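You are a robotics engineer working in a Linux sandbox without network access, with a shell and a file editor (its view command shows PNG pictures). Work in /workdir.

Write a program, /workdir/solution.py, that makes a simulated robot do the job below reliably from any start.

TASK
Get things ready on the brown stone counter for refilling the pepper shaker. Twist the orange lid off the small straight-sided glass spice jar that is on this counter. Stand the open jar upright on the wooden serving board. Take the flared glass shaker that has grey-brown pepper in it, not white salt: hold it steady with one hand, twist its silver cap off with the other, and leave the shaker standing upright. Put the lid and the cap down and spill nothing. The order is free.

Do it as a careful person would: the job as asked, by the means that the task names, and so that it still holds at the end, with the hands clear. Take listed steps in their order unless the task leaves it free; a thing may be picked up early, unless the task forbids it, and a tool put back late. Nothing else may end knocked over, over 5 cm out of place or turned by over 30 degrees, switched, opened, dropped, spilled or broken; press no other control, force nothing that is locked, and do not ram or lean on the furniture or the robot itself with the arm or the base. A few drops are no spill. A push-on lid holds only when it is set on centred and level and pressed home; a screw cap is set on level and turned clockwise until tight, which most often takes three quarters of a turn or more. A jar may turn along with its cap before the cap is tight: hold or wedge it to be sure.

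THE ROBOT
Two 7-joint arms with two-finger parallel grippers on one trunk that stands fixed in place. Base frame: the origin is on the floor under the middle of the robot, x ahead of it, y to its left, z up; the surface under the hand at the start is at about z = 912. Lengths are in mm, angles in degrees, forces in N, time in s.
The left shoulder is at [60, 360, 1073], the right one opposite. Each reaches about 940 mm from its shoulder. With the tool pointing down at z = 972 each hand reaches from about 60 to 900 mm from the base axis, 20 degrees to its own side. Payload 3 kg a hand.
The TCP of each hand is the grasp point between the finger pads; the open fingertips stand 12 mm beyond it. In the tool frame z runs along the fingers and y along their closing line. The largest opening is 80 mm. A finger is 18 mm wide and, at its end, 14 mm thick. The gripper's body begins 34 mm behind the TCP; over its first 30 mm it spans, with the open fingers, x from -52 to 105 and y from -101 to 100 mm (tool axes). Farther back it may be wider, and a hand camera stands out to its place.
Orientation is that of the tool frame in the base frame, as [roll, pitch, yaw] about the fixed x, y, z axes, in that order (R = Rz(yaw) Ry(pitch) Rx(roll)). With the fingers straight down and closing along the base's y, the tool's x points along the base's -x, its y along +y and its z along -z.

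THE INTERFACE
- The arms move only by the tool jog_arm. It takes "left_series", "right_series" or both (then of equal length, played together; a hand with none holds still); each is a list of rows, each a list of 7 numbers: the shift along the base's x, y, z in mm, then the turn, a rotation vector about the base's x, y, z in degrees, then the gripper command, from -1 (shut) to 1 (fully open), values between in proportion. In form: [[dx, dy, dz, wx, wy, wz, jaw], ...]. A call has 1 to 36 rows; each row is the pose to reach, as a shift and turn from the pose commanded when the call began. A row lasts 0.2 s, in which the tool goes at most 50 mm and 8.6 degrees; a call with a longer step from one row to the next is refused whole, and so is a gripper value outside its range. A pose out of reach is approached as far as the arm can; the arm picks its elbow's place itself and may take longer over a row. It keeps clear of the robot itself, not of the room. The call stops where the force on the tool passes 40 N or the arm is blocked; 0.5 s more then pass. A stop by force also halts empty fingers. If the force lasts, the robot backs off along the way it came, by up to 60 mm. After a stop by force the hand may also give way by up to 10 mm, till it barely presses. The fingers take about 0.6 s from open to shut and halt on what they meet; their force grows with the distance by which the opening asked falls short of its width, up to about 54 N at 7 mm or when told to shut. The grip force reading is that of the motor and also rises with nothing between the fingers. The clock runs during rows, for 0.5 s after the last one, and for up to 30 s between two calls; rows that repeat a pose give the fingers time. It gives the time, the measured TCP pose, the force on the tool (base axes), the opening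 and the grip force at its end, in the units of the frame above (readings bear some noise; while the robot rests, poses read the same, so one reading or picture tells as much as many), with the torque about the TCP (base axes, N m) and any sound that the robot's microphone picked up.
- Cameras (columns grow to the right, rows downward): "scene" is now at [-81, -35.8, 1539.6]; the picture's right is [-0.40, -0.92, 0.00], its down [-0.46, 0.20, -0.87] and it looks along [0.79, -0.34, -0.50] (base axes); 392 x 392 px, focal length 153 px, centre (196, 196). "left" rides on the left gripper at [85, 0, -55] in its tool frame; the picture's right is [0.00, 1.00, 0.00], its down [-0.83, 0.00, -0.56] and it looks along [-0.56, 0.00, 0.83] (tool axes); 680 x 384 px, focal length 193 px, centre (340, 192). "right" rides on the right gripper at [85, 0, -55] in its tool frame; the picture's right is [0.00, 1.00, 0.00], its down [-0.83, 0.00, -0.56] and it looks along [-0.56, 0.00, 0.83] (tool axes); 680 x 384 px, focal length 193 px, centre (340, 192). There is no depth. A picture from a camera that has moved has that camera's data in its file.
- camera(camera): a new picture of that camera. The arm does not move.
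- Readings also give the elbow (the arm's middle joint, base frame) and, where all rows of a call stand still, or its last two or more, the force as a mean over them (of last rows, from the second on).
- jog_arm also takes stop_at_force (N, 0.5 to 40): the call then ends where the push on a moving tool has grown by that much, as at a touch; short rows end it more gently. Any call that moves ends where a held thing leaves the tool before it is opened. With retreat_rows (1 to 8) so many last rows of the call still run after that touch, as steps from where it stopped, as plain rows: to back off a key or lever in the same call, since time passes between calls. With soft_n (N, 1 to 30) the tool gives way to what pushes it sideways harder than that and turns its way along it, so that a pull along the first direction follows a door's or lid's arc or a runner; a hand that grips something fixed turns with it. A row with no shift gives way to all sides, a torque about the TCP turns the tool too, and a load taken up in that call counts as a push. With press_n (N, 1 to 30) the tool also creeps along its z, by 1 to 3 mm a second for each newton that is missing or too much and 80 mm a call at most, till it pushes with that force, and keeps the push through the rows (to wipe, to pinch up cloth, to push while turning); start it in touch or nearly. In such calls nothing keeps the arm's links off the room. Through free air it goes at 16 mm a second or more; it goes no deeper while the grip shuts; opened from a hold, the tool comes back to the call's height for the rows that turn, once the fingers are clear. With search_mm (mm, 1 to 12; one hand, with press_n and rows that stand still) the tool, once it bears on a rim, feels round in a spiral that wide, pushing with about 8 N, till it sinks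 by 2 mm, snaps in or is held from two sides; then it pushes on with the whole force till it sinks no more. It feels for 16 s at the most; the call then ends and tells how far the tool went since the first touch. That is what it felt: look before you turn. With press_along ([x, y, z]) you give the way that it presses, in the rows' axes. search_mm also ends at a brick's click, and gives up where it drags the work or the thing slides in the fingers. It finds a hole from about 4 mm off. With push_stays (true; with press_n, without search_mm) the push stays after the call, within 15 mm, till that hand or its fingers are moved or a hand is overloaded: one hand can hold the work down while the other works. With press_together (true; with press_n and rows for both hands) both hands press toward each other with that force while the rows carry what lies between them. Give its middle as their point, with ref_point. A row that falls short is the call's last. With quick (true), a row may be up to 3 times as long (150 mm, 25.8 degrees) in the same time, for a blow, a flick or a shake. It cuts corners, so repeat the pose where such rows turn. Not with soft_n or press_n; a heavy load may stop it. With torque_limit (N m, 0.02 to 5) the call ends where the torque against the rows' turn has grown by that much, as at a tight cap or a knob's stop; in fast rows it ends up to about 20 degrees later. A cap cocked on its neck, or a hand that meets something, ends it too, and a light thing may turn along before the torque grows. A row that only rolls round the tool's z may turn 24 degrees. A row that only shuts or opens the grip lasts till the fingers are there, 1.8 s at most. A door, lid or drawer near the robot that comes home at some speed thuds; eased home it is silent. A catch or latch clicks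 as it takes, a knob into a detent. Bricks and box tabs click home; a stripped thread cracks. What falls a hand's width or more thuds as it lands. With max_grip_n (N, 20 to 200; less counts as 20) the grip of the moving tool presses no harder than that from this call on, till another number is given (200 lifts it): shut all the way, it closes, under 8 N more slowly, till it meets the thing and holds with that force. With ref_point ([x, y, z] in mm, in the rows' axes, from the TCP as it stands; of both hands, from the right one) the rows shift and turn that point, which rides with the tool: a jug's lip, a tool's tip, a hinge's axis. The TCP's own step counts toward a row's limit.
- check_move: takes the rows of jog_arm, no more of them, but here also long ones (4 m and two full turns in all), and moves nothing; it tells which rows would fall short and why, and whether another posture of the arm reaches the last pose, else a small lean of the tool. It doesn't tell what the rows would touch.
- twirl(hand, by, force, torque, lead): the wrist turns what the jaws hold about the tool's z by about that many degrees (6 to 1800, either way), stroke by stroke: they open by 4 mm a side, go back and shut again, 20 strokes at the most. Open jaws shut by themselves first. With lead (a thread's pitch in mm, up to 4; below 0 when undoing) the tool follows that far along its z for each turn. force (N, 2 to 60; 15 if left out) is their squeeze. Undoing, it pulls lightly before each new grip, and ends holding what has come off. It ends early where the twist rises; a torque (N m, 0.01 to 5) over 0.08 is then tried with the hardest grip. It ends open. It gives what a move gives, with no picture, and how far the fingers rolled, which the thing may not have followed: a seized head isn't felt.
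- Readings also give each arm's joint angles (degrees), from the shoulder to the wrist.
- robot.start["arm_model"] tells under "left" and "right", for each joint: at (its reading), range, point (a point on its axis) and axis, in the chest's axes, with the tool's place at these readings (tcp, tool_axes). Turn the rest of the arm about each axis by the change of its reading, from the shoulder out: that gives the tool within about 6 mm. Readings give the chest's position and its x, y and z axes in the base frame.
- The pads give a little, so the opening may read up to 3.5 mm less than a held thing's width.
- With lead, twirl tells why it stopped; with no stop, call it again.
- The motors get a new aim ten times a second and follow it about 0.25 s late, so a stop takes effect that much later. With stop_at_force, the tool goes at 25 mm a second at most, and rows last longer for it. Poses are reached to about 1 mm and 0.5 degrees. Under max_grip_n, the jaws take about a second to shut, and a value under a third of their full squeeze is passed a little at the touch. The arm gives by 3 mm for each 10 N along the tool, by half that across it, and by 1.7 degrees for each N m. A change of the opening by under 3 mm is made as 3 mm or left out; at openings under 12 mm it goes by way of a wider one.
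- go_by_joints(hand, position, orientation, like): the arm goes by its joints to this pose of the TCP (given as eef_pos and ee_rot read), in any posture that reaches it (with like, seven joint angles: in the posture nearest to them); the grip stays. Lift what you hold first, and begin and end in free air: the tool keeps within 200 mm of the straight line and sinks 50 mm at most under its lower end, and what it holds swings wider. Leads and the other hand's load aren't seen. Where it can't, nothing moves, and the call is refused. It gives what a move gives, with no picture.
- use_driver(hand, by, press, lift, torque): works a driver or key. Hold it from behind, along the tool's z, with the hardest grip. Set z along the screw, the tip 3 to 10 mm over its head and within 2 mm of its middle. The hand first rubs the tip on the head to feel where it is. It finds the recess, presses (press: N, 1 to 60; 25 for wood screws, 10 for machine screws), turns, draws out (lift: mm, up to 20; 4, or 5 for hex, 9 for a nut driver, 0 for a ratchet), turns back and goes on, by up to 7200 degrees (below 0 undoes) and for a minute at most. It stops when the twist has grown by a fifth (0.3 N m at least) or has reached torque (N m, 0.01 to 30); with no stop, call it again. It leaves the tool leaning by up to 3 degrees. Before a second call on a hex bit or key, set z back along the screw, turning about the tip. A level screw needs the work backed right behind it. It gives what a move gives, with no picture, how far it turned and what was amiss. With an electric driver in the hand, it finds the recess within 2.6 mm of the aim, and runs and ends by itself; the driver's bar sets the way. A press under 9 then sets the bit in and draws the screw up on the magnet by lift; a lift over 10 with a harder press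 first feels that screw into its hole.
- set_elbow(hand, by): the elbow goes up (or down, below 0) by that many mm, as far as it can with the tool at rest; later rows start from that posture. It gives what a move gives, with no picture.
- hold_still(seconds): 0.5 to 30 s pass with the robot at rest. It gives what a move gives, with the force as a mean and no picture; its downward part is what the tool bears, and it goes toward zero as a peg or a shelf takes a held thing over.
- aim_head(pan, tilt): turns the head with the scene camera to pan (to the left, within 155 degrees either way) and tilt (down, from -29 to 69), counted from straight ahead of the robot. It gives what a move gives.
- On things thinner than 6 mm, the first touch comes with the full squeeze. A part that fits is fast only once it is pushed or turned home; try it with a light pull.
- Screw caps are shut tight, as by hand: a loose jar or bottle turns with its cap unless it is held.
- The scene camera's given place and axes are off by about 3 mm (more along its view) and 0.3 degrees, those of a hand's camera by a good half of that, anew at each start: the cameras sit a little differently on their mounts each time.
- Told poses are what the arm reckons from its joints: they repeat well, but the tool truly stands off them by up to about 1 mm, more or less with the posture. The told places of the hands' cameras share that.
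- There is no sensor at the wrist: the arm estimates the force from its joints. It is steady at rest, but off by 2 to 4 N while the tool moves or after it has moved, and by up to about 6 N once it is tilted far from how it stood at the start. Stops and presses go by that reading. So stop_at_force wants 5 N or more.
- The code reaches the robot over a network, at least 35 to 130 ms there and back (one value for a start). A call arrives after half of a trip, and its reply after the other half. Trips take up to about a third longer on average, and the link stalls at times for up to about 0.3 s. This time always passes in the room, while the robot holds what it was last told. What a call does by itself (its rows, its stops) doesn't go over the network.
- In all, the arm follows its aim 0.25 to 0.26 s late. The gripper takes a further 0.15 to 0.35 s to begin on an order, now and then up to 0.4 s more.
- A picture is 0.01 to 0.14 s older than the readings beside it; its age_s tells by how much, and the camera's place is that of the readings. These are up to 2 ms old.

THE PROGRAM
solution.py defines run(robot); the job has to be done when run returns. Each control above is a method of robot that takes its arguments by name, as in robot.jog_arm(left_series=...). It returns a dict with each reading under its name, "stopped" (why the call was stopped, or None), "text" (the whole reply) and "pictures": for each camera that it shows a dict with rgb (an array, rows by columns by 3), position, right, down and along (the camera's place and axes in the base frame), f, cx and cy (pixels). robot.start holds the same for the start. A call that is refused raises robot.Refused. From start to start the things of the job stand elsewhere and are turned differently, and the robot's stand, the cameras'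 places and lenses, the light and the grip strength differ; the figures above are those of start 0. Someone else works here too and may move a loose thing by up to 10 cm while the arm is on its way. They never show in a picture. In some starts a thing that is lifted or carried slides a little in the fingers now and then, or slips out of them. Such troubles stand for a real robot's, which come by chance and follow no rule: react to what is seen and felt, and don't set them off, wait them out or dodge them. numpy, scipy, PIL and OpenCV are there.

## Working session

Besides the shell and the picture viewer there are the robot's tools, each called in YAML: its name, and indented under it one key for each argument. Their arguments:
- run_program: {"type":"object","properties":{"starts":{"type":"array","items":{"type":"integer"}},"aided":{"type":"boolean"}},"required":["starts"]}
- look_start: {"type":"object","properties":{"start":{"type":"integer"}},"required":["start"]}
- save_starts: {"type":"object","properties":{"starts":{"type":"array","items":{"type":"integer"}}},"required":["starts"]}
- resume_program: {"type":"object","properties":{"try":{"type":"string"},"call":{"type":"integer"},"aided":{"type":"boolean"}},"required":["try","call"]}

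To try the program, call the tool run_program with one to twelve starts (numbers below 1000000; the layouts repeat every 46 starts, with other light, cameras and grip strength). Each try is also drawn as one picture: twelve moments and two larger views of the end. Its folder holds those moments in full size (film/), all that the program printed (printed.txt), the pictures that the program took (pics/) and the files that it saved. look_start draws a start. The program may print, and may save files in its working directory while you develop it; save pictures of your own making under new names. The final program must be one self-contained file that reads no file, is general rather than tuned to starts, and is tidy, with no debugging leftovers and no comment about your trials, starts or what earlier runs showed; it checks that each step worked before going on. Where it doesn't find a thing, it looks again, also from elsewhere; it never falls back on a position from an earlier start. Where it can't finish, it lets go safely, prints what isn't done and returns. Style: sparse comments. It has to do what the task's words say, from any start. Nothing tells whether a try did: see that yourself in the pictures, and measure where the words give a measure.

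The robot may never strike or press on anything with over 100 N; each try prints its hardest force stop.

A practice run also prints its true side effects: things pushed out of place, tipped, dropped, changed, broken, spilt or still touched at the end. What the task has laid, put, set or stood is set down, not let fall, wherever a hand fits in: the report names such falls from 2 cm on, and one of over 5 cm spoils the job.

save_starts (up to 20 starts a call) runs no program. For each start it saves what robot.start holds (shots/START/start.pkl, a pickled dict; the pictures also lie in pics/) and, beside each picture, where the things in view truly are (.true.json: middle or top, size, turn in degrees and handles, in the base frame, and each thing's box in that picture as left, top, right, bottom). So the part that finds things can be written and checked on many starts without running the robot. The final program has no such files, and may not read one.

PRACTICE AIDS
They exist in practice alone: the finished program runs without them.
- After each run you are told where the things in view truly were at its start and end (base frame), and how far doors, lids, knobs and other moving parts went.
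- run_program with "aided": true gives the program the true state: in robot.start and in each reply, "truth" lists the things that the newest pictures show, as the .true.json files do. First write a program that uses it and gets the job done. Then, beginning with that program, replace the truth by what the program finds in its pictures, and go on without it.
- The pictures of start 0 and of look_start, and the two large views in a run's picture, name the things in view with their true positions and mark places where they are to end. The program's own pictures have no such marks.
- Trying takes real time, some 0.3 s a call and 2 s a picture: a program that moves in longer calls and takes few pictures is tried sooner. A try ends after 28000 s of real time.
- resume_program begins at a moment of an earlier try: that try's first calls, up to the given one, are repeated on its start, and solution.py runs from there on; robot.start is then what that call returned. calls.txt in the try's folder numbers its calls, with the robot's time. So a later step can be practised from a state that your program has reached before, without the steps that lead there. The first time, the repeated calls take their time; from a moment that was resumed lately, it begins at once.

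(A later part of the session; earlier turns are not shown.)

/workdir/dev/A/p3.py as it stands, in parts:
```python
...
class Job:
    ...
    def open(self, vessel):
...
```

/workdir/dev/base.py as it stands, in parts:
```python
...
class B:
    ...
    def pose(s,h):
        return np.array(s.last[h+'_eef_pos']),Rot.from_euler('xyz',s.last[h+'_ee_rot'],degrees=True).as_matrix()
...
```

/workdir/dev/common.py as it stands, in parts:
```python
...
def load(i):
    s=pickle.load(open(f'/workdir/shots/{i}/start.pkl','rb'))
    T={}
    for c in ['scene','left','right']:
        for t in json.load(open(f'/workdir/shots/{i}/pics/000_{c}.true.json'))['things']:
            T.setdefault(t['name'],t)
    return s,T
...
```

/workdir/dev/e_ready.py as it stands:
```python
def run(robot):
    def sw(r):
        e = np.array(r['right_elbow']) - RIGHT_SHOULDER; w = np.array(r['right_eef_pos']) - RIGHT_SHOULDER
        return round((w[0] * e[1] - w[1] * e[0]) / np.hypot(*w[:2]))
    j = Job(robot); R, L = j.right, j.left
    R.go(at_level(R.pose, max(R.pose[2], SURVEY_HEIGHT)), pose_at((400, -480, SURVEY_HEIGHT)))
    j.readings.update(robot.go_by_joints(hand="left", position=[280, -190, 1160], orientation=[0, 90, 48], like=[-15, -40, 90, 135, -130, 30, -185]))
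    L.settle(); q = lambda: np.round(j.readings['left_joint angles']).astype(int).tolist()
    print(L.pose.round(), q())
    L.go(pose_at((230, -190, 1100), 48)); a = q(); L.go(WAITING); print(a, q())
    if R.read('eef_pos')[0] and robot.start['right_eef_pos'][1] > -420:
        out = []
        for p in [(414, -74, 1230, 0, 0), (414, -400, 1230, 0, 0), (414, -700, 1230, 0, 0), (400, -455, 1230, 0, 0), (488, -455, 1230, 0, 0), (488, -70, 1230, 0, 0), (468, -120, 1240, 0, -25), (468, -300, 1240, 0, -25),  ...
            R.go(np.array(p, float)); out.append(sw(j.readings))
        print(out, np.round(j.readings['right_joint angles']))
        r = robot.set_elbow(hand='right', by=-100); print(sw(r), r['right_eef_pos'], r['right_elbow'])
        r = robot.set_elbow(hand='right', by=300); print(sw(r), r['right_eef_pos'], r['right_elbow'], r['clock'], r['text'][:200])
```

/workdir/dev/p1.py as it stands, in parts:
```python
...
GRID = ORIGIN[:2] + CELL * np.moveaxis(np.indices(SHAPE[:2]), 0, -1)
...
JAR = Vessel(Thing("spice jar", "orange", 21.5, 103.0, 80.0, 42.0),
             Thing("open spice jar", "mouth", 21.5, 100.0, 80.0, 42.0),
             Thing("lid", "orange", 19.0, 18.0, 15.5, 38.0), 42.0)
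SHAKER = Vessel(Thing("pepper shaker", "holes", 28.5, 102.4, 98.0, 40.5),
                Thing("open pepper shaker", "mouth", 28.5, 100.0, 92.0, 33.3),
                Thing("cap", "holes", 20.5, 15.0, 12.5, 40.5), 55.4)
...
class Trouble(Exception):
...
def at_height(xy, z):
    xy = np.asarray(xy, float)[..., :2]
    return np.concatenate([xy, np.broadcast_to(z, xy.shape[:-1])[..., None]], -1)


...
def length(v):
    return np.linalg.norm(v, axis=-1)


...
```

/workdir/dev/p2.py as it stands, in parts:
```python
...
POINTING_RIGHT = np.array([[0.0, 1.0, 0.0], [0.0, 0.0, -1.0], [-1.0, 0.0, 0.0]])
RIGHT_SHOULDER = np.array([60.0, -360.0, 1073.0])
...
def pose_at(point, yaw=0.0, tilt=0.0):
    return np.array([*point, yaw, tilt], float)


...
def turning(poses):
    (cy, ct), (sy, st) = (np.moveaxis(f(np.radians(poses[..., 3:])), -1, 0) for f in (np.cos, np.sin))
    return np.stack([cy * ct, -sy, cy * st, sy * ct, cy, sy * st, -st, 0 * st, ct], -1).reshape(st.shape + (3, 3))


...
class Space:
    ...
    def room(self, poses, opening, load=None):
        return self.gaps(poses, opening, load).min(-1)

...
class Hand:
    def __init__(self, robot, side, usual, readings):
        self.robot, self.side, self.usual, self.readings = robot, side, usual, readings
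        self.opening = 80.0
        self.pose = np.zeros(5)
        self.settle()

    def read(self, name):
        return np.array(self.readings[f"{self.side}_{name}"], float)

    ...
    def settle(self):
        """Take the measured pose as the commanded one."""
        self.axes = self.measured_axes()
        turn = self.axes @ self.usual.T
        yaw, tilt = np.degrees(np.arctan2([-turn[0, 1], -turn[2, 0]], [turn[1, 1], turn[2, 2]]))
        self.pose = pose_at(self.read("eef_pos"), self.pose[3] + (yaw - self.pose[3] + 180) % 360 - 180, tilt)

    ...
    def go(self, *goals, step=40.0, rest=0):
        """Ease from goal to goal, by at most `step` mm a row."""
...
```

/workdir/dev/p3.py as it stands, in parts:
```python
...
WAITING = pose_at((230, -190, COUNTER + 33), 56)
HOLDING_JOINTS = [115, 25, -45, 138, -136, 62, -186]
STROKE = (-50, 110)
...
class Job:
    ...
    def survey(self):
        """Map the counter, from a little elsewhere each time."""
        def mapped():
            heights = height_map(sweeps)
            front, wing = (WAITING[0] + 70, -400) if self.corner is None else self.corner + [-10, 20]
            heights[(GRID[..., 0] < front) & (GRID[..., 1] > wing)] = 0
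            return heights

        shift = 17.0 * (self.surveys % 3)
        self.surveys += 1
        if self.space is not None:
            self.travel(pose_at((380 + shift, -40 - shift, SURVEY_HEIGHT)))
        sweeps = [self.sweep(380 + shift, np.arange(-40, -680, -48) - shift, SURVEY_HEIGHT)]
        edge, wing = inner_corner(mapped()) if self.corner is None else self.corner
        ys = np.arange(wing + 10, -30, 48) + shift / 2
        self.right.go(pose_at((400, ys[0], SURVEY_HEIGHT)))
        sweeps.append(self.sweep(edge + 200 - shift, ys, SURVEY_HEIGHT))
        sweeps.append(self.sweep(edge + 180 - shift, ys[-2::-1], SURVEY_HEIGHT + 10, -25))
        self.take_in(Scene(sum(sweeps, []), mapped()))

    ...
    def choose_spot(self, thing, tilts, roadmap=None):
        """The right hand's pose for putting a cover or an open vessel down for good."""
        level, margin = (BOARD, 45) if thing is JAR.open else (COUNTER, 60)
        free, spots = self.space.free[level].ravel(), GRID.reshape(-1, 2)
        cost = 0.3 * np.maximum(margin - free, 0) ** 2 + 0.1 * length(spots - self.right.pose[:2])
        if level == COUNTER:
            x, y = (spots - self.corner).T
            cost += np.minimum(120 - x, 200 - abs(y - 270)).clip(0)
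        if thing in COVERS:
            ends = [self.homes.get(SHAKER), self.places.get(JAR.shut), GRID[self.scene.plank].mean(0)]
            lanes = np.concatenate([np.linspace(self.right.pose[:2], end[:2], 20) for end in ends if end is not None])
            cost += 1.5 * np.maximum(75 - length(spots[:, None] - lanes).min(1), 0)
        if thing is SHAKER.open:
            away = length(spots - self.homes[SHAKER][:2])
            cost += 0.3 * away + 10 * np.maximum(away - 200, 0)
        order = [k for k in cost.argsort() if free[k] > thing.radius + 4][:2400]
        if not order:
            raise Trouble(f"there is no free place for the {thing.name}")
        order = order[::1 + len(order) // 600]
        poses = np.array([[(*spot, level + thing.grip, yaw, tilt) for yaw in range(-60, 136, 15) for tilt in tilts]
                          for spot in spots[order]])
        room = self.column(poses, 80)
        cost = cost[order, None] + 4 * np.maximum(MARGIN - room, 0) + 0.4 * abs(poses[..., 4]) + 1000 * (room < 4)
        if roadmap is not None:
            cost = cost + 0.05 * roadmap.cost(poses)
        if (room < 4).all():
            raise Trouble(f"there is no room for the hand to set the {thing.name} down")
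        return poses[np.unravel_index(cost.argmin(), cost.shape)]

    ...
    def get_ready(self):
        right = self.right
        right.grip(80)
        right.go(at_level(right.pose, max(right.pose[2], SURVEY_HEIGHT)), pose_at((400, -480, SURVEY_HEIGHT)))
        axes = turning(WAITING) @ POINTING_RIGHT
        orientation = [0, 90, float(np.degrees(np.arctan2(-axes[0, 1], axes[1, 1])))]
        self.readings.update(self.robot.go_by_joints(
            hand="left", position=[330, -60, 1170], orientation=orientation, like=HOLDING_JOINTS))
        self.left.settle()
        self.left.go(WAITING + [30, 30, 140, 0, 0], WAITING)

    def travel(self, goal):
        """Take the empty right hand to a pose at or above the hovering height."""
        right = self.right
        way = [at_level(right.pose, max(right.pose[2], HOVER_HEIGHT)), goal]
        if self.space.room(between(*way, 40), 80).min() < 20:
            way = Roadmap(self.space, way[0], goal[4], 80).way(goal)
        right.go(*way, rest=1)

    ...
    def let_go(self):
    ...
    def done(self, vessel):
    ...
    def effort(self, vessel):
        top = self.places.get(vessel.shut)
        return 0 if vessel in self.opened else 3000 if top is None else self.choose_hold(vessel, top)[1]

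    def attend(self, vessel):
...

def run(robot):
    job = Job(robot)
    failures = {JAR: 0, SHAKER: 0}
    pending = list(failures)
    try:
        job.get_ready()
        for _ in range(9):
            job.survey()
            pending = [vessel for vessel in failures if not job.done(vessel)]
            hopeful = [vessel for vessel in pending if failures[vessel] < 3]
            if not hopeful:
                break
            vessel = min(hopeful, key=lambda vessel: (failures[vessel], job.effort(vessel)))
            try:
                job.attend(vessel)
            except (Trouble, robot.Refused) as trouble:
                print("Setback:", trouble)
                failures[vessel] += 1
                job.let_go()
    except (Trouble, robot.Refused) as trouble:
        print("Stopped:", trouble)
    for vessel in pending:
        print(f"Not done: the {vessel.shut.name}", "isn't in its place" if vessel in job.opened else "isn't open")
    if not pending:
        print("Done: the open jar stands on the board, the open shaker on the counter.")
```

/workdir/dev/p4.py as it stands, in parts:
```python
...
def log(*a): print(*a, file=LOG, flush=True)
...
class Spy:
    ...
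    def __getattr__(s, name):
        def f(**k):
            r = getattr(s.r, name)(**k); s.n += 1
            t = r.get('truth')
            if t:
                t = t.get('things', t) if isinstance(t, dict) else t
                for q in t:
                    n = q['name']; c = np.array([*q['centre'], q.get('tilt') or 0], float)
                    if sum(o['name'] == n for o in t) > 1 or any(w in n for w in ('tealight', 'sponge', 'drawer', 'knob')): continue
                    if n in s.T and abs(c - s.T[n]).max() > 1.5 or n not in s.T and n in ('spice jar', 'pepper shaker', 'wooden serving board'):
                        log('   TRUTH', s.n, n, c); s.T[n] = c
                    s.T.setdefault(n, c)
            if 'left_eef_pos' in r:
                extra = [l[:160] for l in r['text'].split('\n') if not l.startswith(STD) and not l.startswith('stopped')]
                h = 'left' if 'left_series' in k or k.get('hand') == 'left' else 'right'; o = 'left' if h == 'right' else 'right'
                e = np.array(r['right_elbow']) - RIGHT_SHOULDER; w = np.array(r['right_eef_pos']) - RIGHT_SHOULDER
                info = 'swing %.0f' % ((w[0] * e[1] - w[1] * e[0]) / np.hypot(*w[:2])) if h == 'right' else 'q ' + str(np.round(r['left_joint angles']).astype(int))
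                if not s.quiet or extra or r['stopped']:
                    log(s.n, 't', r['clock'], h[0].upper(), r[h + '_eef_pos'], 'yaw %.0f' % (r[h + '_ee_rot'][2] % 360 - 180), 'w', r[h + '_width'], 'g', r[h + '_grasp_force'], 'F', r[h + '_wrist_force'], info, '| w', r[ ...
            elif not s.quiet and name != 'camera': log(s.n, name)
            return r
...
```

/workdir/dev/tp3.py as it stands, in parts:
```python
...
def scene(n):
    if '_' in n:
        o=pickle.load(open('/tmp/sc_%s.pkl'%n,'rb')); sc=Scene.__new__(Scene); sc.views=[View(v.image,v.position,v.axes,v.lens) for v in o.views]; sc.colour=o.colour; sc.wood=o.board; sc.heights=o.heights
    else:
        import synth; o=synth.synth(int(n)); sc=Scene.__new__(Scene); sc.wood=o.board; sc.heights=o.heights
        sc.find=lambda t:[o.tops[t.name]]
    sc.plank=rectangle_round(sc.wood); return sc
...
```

```bash
cd /workdir/dev; sed -i 's/orientation=\[0, 90, 48\]/orientation=[0, 90, -42]/' e_ready.py; cat p1.py p2.py p3.py e_ready.py > ../solution.py; python -c "
from common import *
for i in range(50):
    s,T=load(i); print(i,np.round(s['left_eef_pos']).astype(int),np.round(s['left_joint angles']).astype(int),np.round(s['right_eef_pos']).astype(int),room(T))
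" | paste - - 
```

```text
0 [ 484   27 1297] [31 -1  7 87  0 95 38] [ 369 -389 1229] [0. 0.]	1 [ 478  -81 1228] [39  9  8 84 -1 87 47] [ 310 -409 1278] [  0. -50.]
2 [ 482  -58 1225] [35  6 10 88 -1 86 46] [ 359 -536 1223] [0. 0.]	3 [ 480  -71 1289] [37 12 11 72 -2 97 47] [ 434 -543 1275] [100.  -0.]
4 [ 485  -18 1193] [38  1  4 99  0 80 42] [ 332 -396 1226] [100.   0.]	5 [ 560  -12 1238] [35 13  2 77  0 90 37] [ 341 -391 1261] [100.   0.]
6 [ 549  -41 1249] [35 16  5 72 -1 93 40] [ 323 -401 1295] [50.  0.]	7 [ 558  -21 1250] [37 14  1 73  0 92 38] [ 438 -517 1253] [50.  0.]
8 [ 483  -47 1207] [41  5  4 93  0 83 44] [ 358 -389 1208] [50.  0.]	9 [ 482  -57 1278] [39  9  6 77 -1 94 45] [ 496 -480 1195] [100.   0.]
10 [ 485   -3 1297] [35  3  5 82  0 96 41] [ 469 -513 1286] [100.  -0.]	11 [ 484  -33 1226] [33  3 10 92 -1 85 43] [ 377 -564 1250] [50.  0.]
12 [ 478  -89 1225] [40 10  8 83 -1 87 48] [ 348 -456 1278] [  0. -50.]	13 [ 560    7 1250] [33 11  3 78  0 91 36] [ 353 -374 1260] [0. 0.]
14 [ 484  -28 1218] [37  2  6 94  0 84 43] [ 455 -473 1233] [0. 0.]	15 [ 485   -3 1287] [37  2  3 84  0 94 41] [ 313 -480 1191] [50.  0.]
16 [ 485   20 1290] [32 -1  6 87  0 94 39] [ 424 -319 1291] [50.  0.]	17 [ 485  -14 1279] [37  3  5 84  0 93 42] [ 377 -501 1294] [100.   0.]
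18 [ 529  -56 1190] [38 12  4 85 -1 83 42] [ 488 -498 1243] [100.   0.]	19 [ 485   -5 1283] [37  2  4 85  0 93 41] [ 391 -534 1200] [50.  0.]
20 [ 585    3 1197] [30 14  4 82 -1 84 35] [ 418 -403 1208] [50.  0.]	21 [ 484  -31 1297] [37  6  6 77 -1 97 43] [ 432 -523 1226] [50.  0.]
22 [ 482   55 1275] [30 -6  6 95  0 91 35] [ 494 -333 1232] [50.  0.]	23 [ 483  -46 1187] [37  4  7 96  0 80 44] [ 378 -489 1202] [0. 0.]
24 [ 484  -28 1297] [38  6  5 78  0 96 43] [ 379 -414 1205] [0. 0.]	25 [ 560  -36 1200] [33 15  6 80 -2 85 39] [ 452 -518 1240] [0. 0.]
26 [ 580  119 1274] [20  4  5 83  0 92 25] [ 451 -296 1198] [100.   0.]	27 [ 554   80 1267] [22  3  8 86  0 91 30] [ 425 -350 1232] [0. 0.]
28 [ 477  -92 1204] [36 10 12 86 -2 84 49] [ 407 -523 1282] [ 50. -50.]	29 [ 534  -75 1252] [38 19  6 67 -2 95 44] [ 359 -448 1190] [50.  0.]
30 [ 485  -13 1293] [38  4  3 81  0 95 42] [ 458 -519 1257] [0. 0.]	31 [ 559  -39 1235] [33 16  7 73 -2 91 40] [ 406 -421 1203] [0. 0.]
32 [ 405  -68 1291] [43  0  8 86  0 94 51] [ 456 -476 1273] [50.  0.]	33 [ 406  -61 1297] [ 5  0 46 85  0 95 50] [ 332 -480 1274] [50.  0.]
34 [ 481  -63 1195] [40  6  6 92 -1 81 46] [ 308 -416 1191] [50.  0.]	35 [ 517   -3 1278] [33  7  6 80 -1 94 39] [ 343 -443 1283] [0. 0.]
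36 [ 579   15 1200] [30 12  5 84 -1 84 34] [ 413 -483 1214] [50.  0.]	37 [ 484   39 1297] [33 -3  4 88  0 94 37] [ 395 -383 1222] [50.  0.]
38 [ 482  -62 1202] [40  6  5 91 -1 82 46] [ 404 -536 1192] [100. -50.]	39 [ 576   86 1227] [20  4  9 90 -1 86 28] [ 481 -465 1211] [150.  -0.]
40 [ 482  -53 1287] [40  9  5 76 -1 96 45] [ 332 -398 1277] [100.   0.]	41 [ 559  -20 1231] [  4  17  42  77 -11  90  44] [ 315 -487 1285] [ 50. -50.]
42 [ 477  -89 1189] [43  9  4 89 -1 82 48] [ 472 -512 1271] [100. -50.]	43 [ 483  -43 1204] [38  4  6 94  0 82 44] [ 395 -411 1262] [0. 0.]
44 [ 483  -47 1246] [40  6  4 86  0 89 44] [ 368 -383 1235] [ 50. -50.]	45 [ 559   33 1254] [28  8  5 82 -1 91 34] [ 445 -522 1264] [100. -50.]
46 [ 535  -26 1229] [36 10  4 82 -1 88 40] [ 420 -471 1277] [0. 0.]	47 [ 480  -69 1257] [41  9  6 80 -1 91 46] [ 391 -569 1272] [  0. -50.]
48 [ 482  -55 1297] [40 10  5 72 -1 98 45] [ 386 -398 1225] [0. 0.]	49 [ 482  -58 1253] [39  7  6 82 -1 90 45] [ 354 -482 1190] [100.  -0.]
```

run_program:
  starts: [0,3,35,39]
  aided: true

```text
start 0: the program ran to its end; ended at 38 s after 15 calls; force stops 0; side effects: none; picture: runs/019_start0/film.png
truly, at the start (base frame, mm): spice jar middle [490.0, -143.0, 962.0], turned -30.0 degrees; wooden serving board middle [691.0, -285.0, 922.0], turned -88.0 degrees; pepper shaker middle [551.0, -270.0, 961.0], turned -70.0 degrees; stone counter spray trigger middle [481.0, -578.0, 1123.0], turned to -0.0 degrees (shut 0.0, open 24.0); stone counter spray bottle middle [440.0, -583.0, 1034.0], turned -172.0 degrees; pepper shaker cap middle [551.0, -270.0, 1007.0], turned -70.0 degrees; lid middle [490.0, -143.0, 1006.0], turned -30.0 degrees; kettle whistle cap middle [700.0, 77.0, 1045.0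], turned to -0.0 degrees (shut 0.0, open 70.0); salt shaker cap middle [669.0, -367.0, 1027.0], turned -90.0 degrees; kettle lid middle [700.0, 200.0, 1062.0], turned -90.0 degrees; salt shaker middle [669.0, -367.0, 981.0], turned -90.0 degrees; stovetop kettle middle [700.0, 182.0, 1050.0], turned -90.0 degrees; blue sponge middle [279.0, -697.0, 991.0]; right front knob middle [877.0, 51.0, 1127.0], turned to 0.0 degrees (shut 0.0, open 300.0); blue sponge middle [259.0, -708.0, 961.0]; tealight middle [659.0, -241.0, 943.0], turned -20.0 degrees
truly, at the end (base frame, mm): spice jar middle [490.0, -143.0, 962.0], turned -30.0 degrees; wooden serving board middle [691.0, -285.0, 922.0], turned -88.0 degrees; pepper shaker middle [551.0, -270.0, 961.0], turned -70.0 degrees; stone counter spray trigger middle [481.0, -578.0, 1123.0], turned to -0.0 degrees (shut 0.0, open 24.0); stone counter spray bottle middle [440.0, -583.0, 1034.0], turned -172.0 degrees; lid middle [490.0, -143.0, 1006.0], turned -30.0 degrees; salt shaker cap middle [669.0, -367.0, 1027.0], turned -90.0 degrees; pepper shaker cap middle [551.0, -270.0, 1007.0], turned -70.0 degrees; salt shaker middle [669.0, -367.0, 981.0], turned -90.0 degrees; black serving spoon middle [805.0, -311.0, 1098.0], turned -169.0 degrees; blue sponge middle [279.0, -697.0, 991.0]; tealight middle [659.0, -241.0, 943.0], turned -20.0 degrees; glass tealight holder middle [659.0, -241.0, 945.0], turned -90.0 degrees; top counter drawer middle [592.0, -238.0, 747.0], slid to 0.0 (shut 0.0, open 420.0); cream silicone spatula middle [812.0, -260.0, 1075.0], turned -147.0 degrees; black nylon turner middle [838.0, -345.0, 1079.0], turned -155.0 degrees
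truly, parts that move: stone counter spray trigger turns from 0 (shut) to 24 (open) degrees: -0 at the start, -0 to -0 on the way, -0 at the end; kettle whistle cap turns from 0 (shut) to 70 (open) degrees: -0 at the start, -0 to -0 on the way, -0 at the end; right front knob turns from 0 (shut) to 300 (open) degrees: 0 at the start, 0 to 0 on the way, 0 at the end; top counter drawer slides from 0 (shut) to 420 (open) mm: 0 at the start, 0 to 0 on the way, 0 at the end; cookbook back half turns from 172 (shut) to 0 (open) degrees: -0 at the start, -0 to -0 on the way, -0 at the end
[ 280. -190. 1160.   48.   -0.] [-8, -37, 74, 131, -134, 23, -186]
[-6, -43, 82, 136, -126, 27, -185] [-26, -47, 112, 134, -108, 42, -184]
[48, -25, -44, -47, -25, 13, 49, -6, -75] [  7. -42. -17. 138.  -9.  57.  -5.]
-265 [468.0, -455.3, 1239.7] [-41.7, -608.0, 1258.9]
-55 [468.0, -455.0, 1240.2] [-86.0, -382.1, 1364.1] 38.2 clock: 38.2
left_eef_pos: [229.7, -190.3, 945.0]
left_ee_rot: [-74.4, 89.7, -108.4]
left_wrist_force: [1.1, 2.5, -0.5]
left_ft_torque: [0.0, 0.03, -0.26]
left_width: 79.9
left_grasp_force: 0.1
left_jo

start 3: the program crashed; ended at 11 s after 3 calls; force stops 0; side effects: none; picture: runs/019_start3/film.png
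truly, at the start (base frame, mm): spice jar middle [573.0, -162.0, 962.0], turned 7.0 degrees; wooden serving board middle [654.0, -365.0, 922.0], turned 126.0 degrees; pepper shaker middle [650.0, -617.0, 961.0], turned 16.0 degrees; stone counter spray trigger middle [581.0, -578.0, 1123.0], turned to -0.0 degrees (shut 0.0, open 24.0); stone counter spray bottle middle [540.0, -584.0, 1034.0], turned -172.0 degrees; lid middle [573.0, -162.0, 1006.0], turned 7.0 degrees; blue sponge middle [379.0, -697.0, 991.0]; pepper shaker cap middle [650.0, -617.0, 1007.0], turned 16.0 degrees; blue sponge middle [359.0, -708.0, 961.0]; salt shaker cap middle [625.0, -285.0, 1027.0], turned 125.0 degrees; clear plastic tub middle [355.0, -700.0, 962.0], turned -88.0 degrees; blue sponge middle [375.0, -694.0, 931.0]; salt shaker middle [625.0, -285.0, 981.0], turned 125.0 degrees; paper towel roll middle [448.0, -910.0, 1082.0], turned -90.0 degrees; tealight middle [675.0, -442.0, 944.0], turned 125.0 degrees; glass tealight holder middle [675.0, -442.0, 945.0], turned 125.0 degrees
truly, at the end (base frame, mm): spice jar middle [573.0, -162.0, 962.0], turned 7.0 degrees; wooden serving board middle [654.0, -365.0, 922.0], turned 126.0 degrees; pepper shaker middle [650.0, -617.0, 961.0], turned 16.0 degrees; stone counter spray trigger middle [581.0, -578.0, 1123.0], turned to -0.0 degrees (shut 0.0, open 24.0); stone counter spray bottle middle [540.0, -584.0, 1034.0], turned -172.0 degrees; blue sponge middle [379.0, -697.0, 991.0]; lid middle [573.0, -162.0, 1006.0], turned 7.0 degrees; blue sponge middle [359.0, -708.0, 961.0]; salt shaker cap middle [625.0, -285.0, 1027.0], turned 125.0 degrees; pepper shaker cap middle [650.0, -617.0, 1007.0], turned 16.0 degrees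; clear plastic tub middle [355.0, -700.0, 962.0], turned -88.0 degrees; blue sponge middle [375.0, -694.0, 931.0]; salt shaker middle [625.0, -285.0, 981.0], turned 125.0 degrees; tealight middle [675.0, -442.0, 944.0], turned 125.0 degrees; glass tealight holder middle [675.0, -442.0, 945.0], turned 125.0 degrees; tealight middle [705.0, -383.0, 943.0], turned -165.0 degrees
truly, parts that move: stone counter spray trigger turns from 0 (shut) to 24 (open) degrees: -0 at the start, -0 to -0 on the way, -0 at the end; kettle whistle cap turns from 0 (shut) to 70 (open) degrees: -0 at the start, -0 to -0 on the way, -0 at the end
[ 280. -190. 1160. -312.   -0.] [-8, -38, 74, 131, -135, 23, -186]
Traceback (most recent call last):
  File "solution.py", line 1073, in run
    L.go(pose_at((230, -190, 1100), 48)); a = q(); L.go(WAITING); print(a, q())
    ~~~~^^^^^^^^^^^^^^^^^^^^^^^^^^^^^^^^
  File "solution.py", line 601, in go
    raise Trouble(f"the {self.side} hand was held up")
<run_path>.Trouble: the left hand was held up

start 35: the program ran to its end; ended at 11 s after 4 calls; force stops 0; side effects: none; picture: runs/019_start35/film.png
truly, at the start (base frame, mm): spice jar middle [515.0, -57.0, 962.0], turned 120.0 degrees; wooden serving board middle [485.0, -279.0, 922.0], turned 103.0 degrees; pepper shaker middle [585.0, -552.0, 961.0], turned 33.0 degrees; stone counter spray trigger middle [481.0, -578.0, 1123.0], turned to -0.0 degrees (shut 0.0, open 24.0); lid middle [515.0, -57.0, 1006.0], turned 120.0 degrees; kettle whistle cap middle [700.0, 77.0, 1045.0], turned to -0.0 degrees (shut 0.0, open 70.0); salt shaker cap middle [489.0, -194.0, 1027.0], turned 102.0 degrees; stone counter spray bottle middle [440.0, -583.0, 1034.0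], turned -172.0 degrees; kettle lid middle [700.0, 200.0, 1062.0], turned -90.0 degrees; salt shaker middle [489.0, -194.0, 981.0], turned 102.0 degrees; tealight middle [475.0, -358.0, 944.0], turned 102.0 degrees; glass tealight holder middle [475.0, -358.0, 945.0], turned 102.0 degrees; pepper shaker cap middle [585.0, -552.0, 1007.0], turned 33.0 degrees; stovetop kettle middle [700.0, 182.0, 1050.0], turned -90.0 degrees; blue sponge middle [279.0, -697.0, 991.0]; right front knob middle [877.0, 51.0, 1127.0], turned to 0.0 degrees (shut 0.0, open 300.0)
truly, at the end (base frame, mm): spice jar middle [515.0, -57.0, 962.0], turned 120.0 degrees; wooden serving board middle [485.0, -279.0, 922.0], turned 103.0 degrees; pepper shaker middle [585.0, -552.0, 961.0], turned 33.0 degrees; stone counter spray trigger middle [481.0, -578.0, 1123.0], turned to -0.0 degrees (shut 0.0, open 24.0); stone counter spray bottle middle [440.0, -583.0, 1034.0], turned -172.0 degrees; salt shaker middle [489.0, -194.0, 981.0], turned 102.0 degrees; salt shaker cap middle [489.0, -194.0, 1027.0], turned 102.0 degrees; pepper shaker cap middle [585.0, -552.0, 1007.0], turned 33.0 degrees; tealight middle [475.0, -358.0, 944.0], turned 102.0 degrees; glass tealight holder middle [475.0, -358.0, 945.0], turned 102.0 degrees; tealight middle [525.0, -315.0, 943.0], turned 172.0 degrees; glass tealight holder middle [525.0, -315.0, 945.0], turned 102.0 degrees; lid middle [515.0, -57.0, 1006.0], turned 120.0 degrees; blue sponge middle [279.0, -697.0, 991.0]; blue sponge middle [259.0, -708.0, 961.0]; clear plastic tub middle [255.0, -700.0, 962.0], turned -88.0 degrees
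truly, parts that move: stone counter spray trigger turns from 0 (shut) to 24 (open) degrees: -0 at the start, -0 to -0 on the way, -0 at the end; kettle whistle cap turns from 0 (shut) to 70 (open) degrees: -0 at the start, -0 to -0 on the way, -0 at the end; right front knob turns from 0 (shut) to 300 (open) degrees: 0 at the start, 0 to 0 on the way, 0 at the end
[ 280. -190. 1159.   48.   -0.] [-8, -37, 74, 131, -134, 24, -186]
[-6, -42, 81, 136, -125, 28, -186] [-26, -47, 112, 134, -107, 42, -185]

start 39: the program ran to its end; ended at 11 s after 4 calls; force stops 0; side effects: none; picture: runs/019_start39/film.png
truly, at the start (base frame, mm): spice jar middle [616.0, -65.0, 962.0], turned -91.0 degrees; wooden serving board middle [745.0, -202.0, 922.0], turned 96.0 degrees; pepper shaker middle [643.0, -416.0, 961.0], turned -40.0 degrees; stone counter spray bottle middle [590.0, -584.0, 1034.0], turned -172.0 degrees; pepper shaker cap middle [643.0, -416.0, 1007.0], turned -40.0 degrees; lid middle [616.0, -65.0, 1006.0], turned -91.0 degrees; blue sponge middle [429.0, -697.0, 991.0]; kettle whistle cap middle [850.0, 77.0, 1045.0], turned to -0.0 degrees (shut 0.0, open 70.0); salt shaker cap middle [761.0, -119.0, 1027.0], turned 94.0 degrees; kettle lid middle [850.0, 200.0, 1062.0], turned -90.0 degrees; blue sponge middle [409.0, -708.0, 961.0]; clear plastic tub middle [405.0, -700.0, 962.0], turned -88.0 degrees; blue sponge middle [425.0, -694.0, 931.0]; stovetop kettle middle [850.0, 182.0, 1050.0], turned -90.0 degrees; salt shaker middle [761.0, -119.0, 981.0], turned 94.0 degrees; tealight middle [724.0, -279.0, 944.0], turned 94.0 degrees
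truly, at the end (base frame, mm): spice jar middle [616.0, -65.0, 962.0], turned -91.0 degrees; wooden serving board middle [745.0, -202.0, 922.0], turned 96.0 degrees; pepper shaker middle [643.0, -416.0, 961.0], turned -40.0 degrees; stone counter spray trigger middle [631.0, -578.0, 1123.0], turned to -0.0 degrees (shut 0.0, open 24.0); stone counter spray bottle middle [590.0, -584.0, 1034.0], turned -172.0 degrees; blue sponge middle [429.0, -697.0, 991.0]; pepper shaker cap middle [643.0, -416.0, 1007.0], turned -40.0 degrees; blue sponge middle [409.0, -708.0, 961.0]; clear plastic tub middle [405.0, -700.0, 962.0], turned -88.0 degrees; blue sponge middle [425.0, -694.0, 931.0]; lid middle [616.0, -65.0, 1006.0], turned -91.0 degrees
truly, parts that move: kettle whistle cap turns from 0 (shut) to 70 (open) degrees: -0 at the start, -0 to -0 on the way, -0 at the end; stone counter spray trigger turns from 0 (shut) to 24 (open) degrees: -0 at the start, -0 to -0 on the way, -0 at the end
[ 279. -191. 1160.   48.   -0.] [-8, -37, 74, 131, -134, 23, -186]
[-6, -42, 81, 136, -125, 28, -186] [-26, -47, 112, 134, -108, 42, -184]
```

```bash
cd /workdir/dev; python - <<'EOF'
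s=open('p2.py').read()
s=s.replace('''        self.opening = 80.0
        self.pose = np.zeros(5)
        self.settle()
''','''        self.opening = 80.0
        self.settle()
''')
s=s.replace('''self.pose = pose_at(self.read("eef_pos"), self.pose[3] + (yaw - self.pose[3] + 180) % 360 - 180, tilt)''','''self.pose = pose_at(self.read("eef_pos"), (yaw + 150) % 360 - 150, tilt)''')
s=s.replace('''            raise Trouble(f"the {self.side} hand was held up")
''','''            raise Trouble(f"the {self.side} hand was held up")
        if self.side == "right":
            self.raise_elbow()

    def raise_elbow(self):
        """Undo a sideways swing of the elbow, which the planner doesn't allow for."""
        hand, elbow = (self.read(name) - RIGHT_SHOULDER for name in ("eef_pos", "elbow"))
        if abs(np.cross(hand, elbow)[2]) > 105 * length(hand[:2]):
            self.readings.update(self.robot.set_elbow(hand=self.side, by=300))
''')
open('p2.py','w').write(s)
s=open('p3.py').read()
s=s.replace("HOLDING_JOINTS = [115, 25, -45, 138, -136, 62, -186]","HOLDING_JOINTS = [-10, -40, 75, 130, -135, 25, -185]")
a=s.index("        axes = turning(WAITING) @ POINTING_RIGHT"); b=s.index("    def travel(self")
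s=s[:a]+'''        self.readings.update(self.robot.go_by_joints(
            hand="left", position=[280, -190, 1160], orientation=[0, 90, -42], like=HOLDING_JOINTS))
        self.left.settle()
        self.left.go(pose_at(at_height(WAITING, 1100), 48), WAITING)

'''+s[b:]
s=s.replace("edge + 180 - shift, ys[-2::-1]","edge + 180 + shift, ys[-2::-1]")
a=s.index("def run(robot):")
s=s[:a]+'''def run(robot):
    job = Job(robot)
    failures = {JAR: 0, SHAKER: 0}
    pending = list(failures)
    try:
        job.get_ready()
        for _ in range(9):
            job.survey()
            pending = [vessel for vessel in failures if not job.done(vessel)]
            hopeful = [vessel for vessel in pending if failures[vessel] < 3]
            if not hopeful:
                break
            vessel = min(hopeful, key=lambda vessel: (failures[vessel], job.effort(vessel)))
            try:
                job.attend(vessel)
            except (Trouble, robot.Refused) as trouble:
                print("Setback:", trouble)
                failures[vessel] += 1
                job.let_go()
    except (Trouble, robot.Refused) as trouble:
        print("Stopped:", trouble)
    for vessel in pending:
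        print(f"Not done: the {vessel.shut.name}", "isn't in its place" if vessel in job.opened else "isn't open")
    if not pending:
        print("Done: the open jar stands on the board, the open shaker on the counter.")
'''
# the board is looked for again when missing
s=s.replace('''            ends = [self.homes.get(SHAKER), self.places.get(JAR.shut), GRID[self.scene.plank].mean(0)]
''','''            ends = [self.homes.get(SHAKER), self.places.get(JAR.shut), GRID[self.scene.plank].mean(0)]
''')
open('p3.py','w').write(s)
s=open('p4.py').read()
s=s.replace("if not s.quiet or extra or r['stopped']:","if name == 'set_elbow': log('   ELBOW from', s.last)\n                s.last = info\n                if not s.quiet or extra or r['stopped'] or name == 'set_elbow':")
open('p4.py','w').write(s)
EOF
cat p1.py p2.py p3.py p4.py > ../solution.py
```

```text
(no output)
```

run_program:
  starts: [0,3,40,33]
  aided: true

```text
start 0: the program ran to its end; ended at 587 s after 426 calls; force stops 0; side effects: none; picture: runs/020_start0/film.png
truly, at the start (base frame, mm): spice jar middle [490.0, -143.0, 962.0], turned -30.0 degrees; wooden serving board middle [691.0, -285.0, 922.0], turned -88.0 degrees; pepper shaker middle [551.0, -270.0, 961.0], turned -70.0 degrees; stone counter spray trigger middle [481.0, -578.0, 1123.0], turned to -0.0 degrees (shut 0.0, open 24.0); stone counter spray bottle middle [440.0, -583.0, 1034.0], turned -172.0 degrees; pepper shaker cap middle [551.0, -270.0, 1007.0], turned -70.0 degrees; lid middle [490.0, -143.0, 1006.0], turned -30.0 degrees; kettle whistle cap middle [700.0, 77.0, 1045.0], turned to -0.0 degrees (shut 0.0, open 70.0); salt shaker cap middle [669.0, -367.0, 1027.0], turned -90.0 degrees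; kettle lid middle [700.0, 200.0, 1062.0], turned -90.0 degrees; salt shaker middle [669.0, -367.0, 981.0], turned -90.0 degrees; stovetop kettle middle [700.0, 182.0, 1050.0], turned -90.0 degrees; blue sponge middle [279.0, -697.0, 991.0]; right front knob middle [877.0, 51.0, 1127.0], turned to 0.0 degrees (shut 0.0, open 300.0); blue sponge middle [259.0, -708.0, 961.0]; tealight middle [659.0, -241.0, 943.0], turned -20.0 degrees
truly, at the end (base frame, mm): spice jar middle [645.0, -179.0, 982.0], turned -37.0 degrees; wooden serving board middle [691.0, -285.0, 922.0], turned -89.0 degrees; pepper shaker middle [539.0, -270.0, 961.0], turned -65.0 degrees; stone counter spray trigger middle [481.0, -578.0, 1123.0], turned to -0.0 degrees (shut 0.0, open 24.0); lid middle [444.0, -336.0, 921.0], turned -128.0 degrees; stone counter spray bottle middle [440.0, -583.0, 1034.0], turned -172.0 degrees; pepper shaker cap middle [516.0, -166.0, 919.0], turned -102.0 degrees; salt shaker cap middle [669.0, -367.0, 1027.0], turned -90.0 degrees; salt shaker middle [669.0, -367.0, 981.0], turned -90.0 degrees; black serving spoon middle [805.0, -311.0, 1098.0], turned -169.0 degrees; black nylon turner middle [838.0, -345.0, 1079.0], turned -155.0 degrees; blue sponge middle [279.0, -697.0, 991.0]; cream silicone spatula middle [812.0, -260.0, 1075.0], turned -147.0 degrees; tealight middle [659.0, -241.0, 943.0], turned -20.0 degrees; glass tealight holder middle [659.0, -241.0, 945.0], turned -90.0 degrees; top counter drawer middle [592.0, -238.0, 747.0], slid to 0.0 (shut 0.0, open 420.0)
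truly, parts that move: stone counter spray trigger turns from 0 (shut) to 24 (open) degrees: -0 at the start, -0 to -0 on the way, -0 at the end; kettle whistle cap turns from 0 (shut) to 70 (open) degrees: -0 at the start, -0 to -0 on the way, -0 at the end; right front knob turns from 0 (shut) to 300 (open) degrees: 0 at the start, 0 to 0 on the way, 0 at the end; top counter drawer slides from 0 (shut) to 420 (open) mm: 0 at the start, 0 to 0 on the way, 0 at the end; cookbook back half turns from 172 (shut) to 0 (open) degrees: -0 at the start, -0 to -0 on the way, -0 at the end; right page weight turns from 0 (shut) to 250 (open) degrees: -0 at the start, -0 to -0 on the way, -0 at the end
Done: the open jar stands on the board, the open shaker on the counter.

start 3: the program ran to its end; ended at 11 s after 4 calls; force stops 0; side effects: none; picture: runs/020_start3/film.png
truly, at the start (base frame, mm): spice jar middle [573.0, -162.0, 962.0], turned 7.0 degrees; wooden serving board middle [654.0, -365.0, 922.0], turned 126.0 degrees; pepper shaker middle [650.0, -617.0, 961.0], turned 16.0 degrees; stone counter spray trigger middle [581.0, -578.0, 1123.0], turned to -0.0 degrees (shut 0.0, open 24.0); stone counter spray bottle middle [540.0, -584.0, 1034.0], turned -172.0 degrees; lid middle [573.0, -162.0, 1006.0], turned 7.0 degrees; blue sponge middle [379.0, -697.0, 991.0]; pepper shaker cap middle [650.0, -617.0, 1007.0], turned 16.0 degrees; blue sponge middle [359.0, -708.0, 961.0]; salt shaker cap middle [625.0, -285.0, 1027.0], turned 125.0 degrees; clear plastic tub middle [355.0, -700.0, 962.0], turned -88.0 degrees; blue sponge middle [375.0, -694.0, 931.0]; salt shaker middle [625.0, -285.0, 981.0], turned 125.0 degrees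; paper towel roll middle [448.0, -910.0, 1082.0], turned -90.0 degrees; tealight middle [675.0, -442.0, 944.0], turned 125.0 degrees; glass tealight holder middle [675.0, -442.0, 945.0], turned 125.0 degrees
truly, at the end (base frame, mm): spice jar middle [573.0, -162.0, 962.0], turned 7.0 degrees; wooden serving board middle [654.0, -365.0, 922.0], turned 126.0 degrees; pepper shaker middle [650.0, -617.0, 961.0], turned 16.0 degrees; stone counter spray trigger middle [581.0, -578.0, 1123.0], turned to -0.0 degrees (shut 0.0, open 24.0); stone counter spray bottle middle [540.0, -584.0, 1034.0], turned -172.0 degrees; blue sponge middle [379.0, -697.0, 991.0]; lid middle [573.0, -162.0, 1006.0], turned 7.0 degrees; blue sponge middle [359.0, -708.0, 961.0]; salt shaker cap middle [625.0, -285.0, 1027.0], turned 125.0 degrees; pepper shaker cap middle [650.0, -617.0, 1007.0], turned 16.0 degrees; clear plastic tub middle [355.0, -700.0, 962.0], turned -88.0 degrees; blue sponge middle [375.0, -694.0, 931.0]; salt shaker middle [625.0, -285.0, 981.0], turned 125.0 degrees; tealight middle [675.0, -442.0, 944.0], turned 125.0 degrees; glass tealight holder middle [675.0, -442.0, 945.0], turned 125.0 degrees; tealight middle [705.0, -383.0, 943.0], turned -165.0 degrees
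truly, parts that move: stone counter spray trigger turns from 0 (shut) to 24 (open) degrees: -0 at the start, -0 to -0 on the way, -0 at the end; kettle whistle cap turns from 0 (shut) to 70 (open) degrees: -0 at the start, -0 to -0 on the way, -0 at the end
Stopped: the left hand was held up
Not done: the spice jar isn't open
Not done: the pepper shaker isn't open

start 40: the program ran to its end; ended at 839 s after 570 calls; force stops 0; side effects: none; picture: runs/020_start40/film.png
truly, at the start (base frame, mm): spice jar middle [508.0, -45.0, 962.0], turned 69.0 degrees; wooden serving board middle [715.0, -348.0, 922.0], turned -75.0 degrees; pepper shaker middle [528.0, -691.0, 961.0], turned -79.0 degrees; lid middle [508.0, -45.0, 1006.0], turned 69.0 degrees; stone counter spray bottle middle [540.0, -583.0, 1034.0], turned -172.0 degrees; blue sponge middle [379.0, -697.0, 991.0]; kettle whistle cap middle [800.0, 77.0, 1045.0], turned to -0.0 degrees (shut 0.0, open 70.0); pepper shaker cap middle [528.0, -691.0, 1007.0], turned -79.0 degrees; blue sponge middle [359.0, -708.0, 961.0]; clear plastic tub middle [355.0, -700.0, 962.0], turned -88.0 degrees
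truly, at the end (base frame, mm): spice jar middle [660.0, -248.0, 982.0], turned 64.0 degrees; wooden serving board middle [715.0, -348.0, 922.0], turned -75.0 degrees; pepper shaker middle [406.0, -551.0, 961.0], turned 94.0 degrees; stone counter spray trigger middle [581.0, -578.0, 1123.0], turned to -0.0 degrees (shut 0.0, open 24.0); salt shaker cap middle [712.0, -433.0, 1027.0], turned -77.0 degrees; stone counter spray bottle middle [540.0, -583.0, 1034.0], turned -172.0 degrees; salt shaker middle [712.0, -433.0, 981.0], turned -77.0 degrees; black serving spoon middle [905.0, -347.0, 1098.0], turned -169.0 degrees; lid middle [566.0, -374.0, 921.0], turned -56.0 degrees; tealight middle [674.0, -312.0, 943.0], turned -7.0 degrees; glass tealight holder middle [674.0, -312.0, 945.0], turned -77.0 degrees; pepper shaker cap middle [301.0, -541.0, 919.0], turned -87.0 degrees; cream silicone spatula middle [912.0, -296.0, 1075.0], turned -147.0 degrees; tealight middle [723.0, -269.0, 944.0], turned -77.0 degrees; glass tealight holder middle [723.0, -269.0, 945.0], turned -77.0 degrees; black nylon turner middle [938.0, -381.0, 1079.0], turned -155.0 degrees
truly, parts that move: kettle whistle cap turns from 0 (shut) to 70 (open) degrees: -0 at the start, -0 to -0 on the way, -0 at the end; stone counter spray trigger turns from 0 (shut) to 24 (open) degrees: -0 at the start, -0 to -0 on the way, -0 at the end; right front knob turns from 0 (shut) to 300 (open) degrees: 0 at the start, 0 to 0 on the way, 0 at the end; right rear knob turns from 0 (shut) to 300 (open) degrees: 0 at the start, 0 to 0 on the way, 0 at the end; top counter drawer slides from 0 (shut) to 420 (open) mm: 0 at the start, 0 to 0 on the way, 0 at the end; cookbook back half turns from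 172 (shut) to 0 (open) degrees: -0 at the start, -0 to -0 on the way, -0 at the end; pepper mill top turns from 0 (shut) to 360 (open) degrees: 0 at the start, 0 to 0 on the way, 0 at the end
Setback: there is no clear way for the hand
Done: the open jar stands on the board, the open shaker on the counter.

start 33: the program ran to its end; ended at 529 s after 348 calls; force stops 0; side effects: none; picture: runs/020_start33/film.png
truly, at the start (base frame, mm): spice jar middle [397.0, -230.0, 962.0], turned -117.0 degrees; wooden serving board middle [554.0, -355.0, 922.0], turned 90.0 degrees; pepper shaker middle [413.0, -323.0, 961.0], turned 139.0 degrees; stone counter spray trigger middle [531.0, -578.0, 1123.0], turned to -0.0 degrees (shut 0.0, open 24.0); pepper shaker cap middle [413.0, -323.0, 1007.0], turned 139.0 degrees; stone counter spray bottle middle [490.0, -583.0, 1034.0], turned -172.0 degrees; lid middle [397.0, -230.0, 1006.0], turned -117.0 degrees; blue sponge middle [329.0, -697.0, 991.0]; salt shaker cap middle [579.0, -274.0, 1027.0], turned 88.0 degrees; tealight middle [525.0, -429.0, 944.0], turned 88.0 degrees; blue sponge middle [309.0, -708.0, 961.0]; glass tealight holder middle [525.0, -429.0, 945.0], turned 88.0 degrees; clear plastic tub middle [305.0, -700.0, 962.0], turned -88.0 degrees; blue sponge middle [325.0, -694.0, 931.0]; tealight middle [584.0, -400.0, 943.0], turned 158.0 degrees; glass tealight holder middle [584.0, -400.0, 945.0], turned 88.0 degrees
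truly, at the end (base frame, mm): spice jar middle [519.0, -335.0, 982.0], turned -73.0 degrees; wooden serving board middle [554.0, -355.0, 922.0], turned 89.0 degrees; pepper shaker middle [470.0, -150.0, 961.0], turned 143.0 degrees; stone counter spray trigger middle [531.0, -578.0, 1123.0], turned to -0.0 degrees (shut 0.0, open 24.0); salt shaker cap middle [579.0, -274.0, 1027.0], turned 88.0 degrees; stone counter spray bottle middle [490.0, -583.0, 1034.0], turned -172.0 degrees; tealight middle [584.0, -400.0, 943.0], turned 158.0 degrees; tealight middle [525.0, -429.0, 944.0], turned 88.0 degrees; glass tealight holder middle [584.0, -400.0, 945.0], turned 88.0 degrees; glass tealight holder middle [525.0, -429.0, 945.0], turned 88.0 degrees; black serving spoon middle [814.0, -246.0, 1098.0], turned -169.0 degrees; lid middle [546.0, -126.0, 921.0], turned -155.0 degrees; salt shaker middle [579.0, -274.0, 981.0], turned 88.0 degrees; black nylon turner middle [847.0, -280.0, 1079.0], turned -155.0 degrees; grey turner middle [880.0, -287.0, 1086.0], turned -155.0 degrees; cream silicone spatula middle [821.0, -195.0, 1075.0], turned -147.0 degrees
truly, parts that move: stone counter spray trigger turns from 0 (shut) to 24 (open) degrees: -0 at the start, -0 to -0 on the way, -0 at the end; kettle whistle cap turns from 0 (shut) to 70 (open) degrees: -0 at the start, -0 to -0 on the way, -0 at the end; top counter drawer slides from 0 (shut) to 420 (open) mm: 0 at the start, 0 to 0 on the way, 0 at the end
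Done: the open jar stands on the board, the open shaker on the counter.
```

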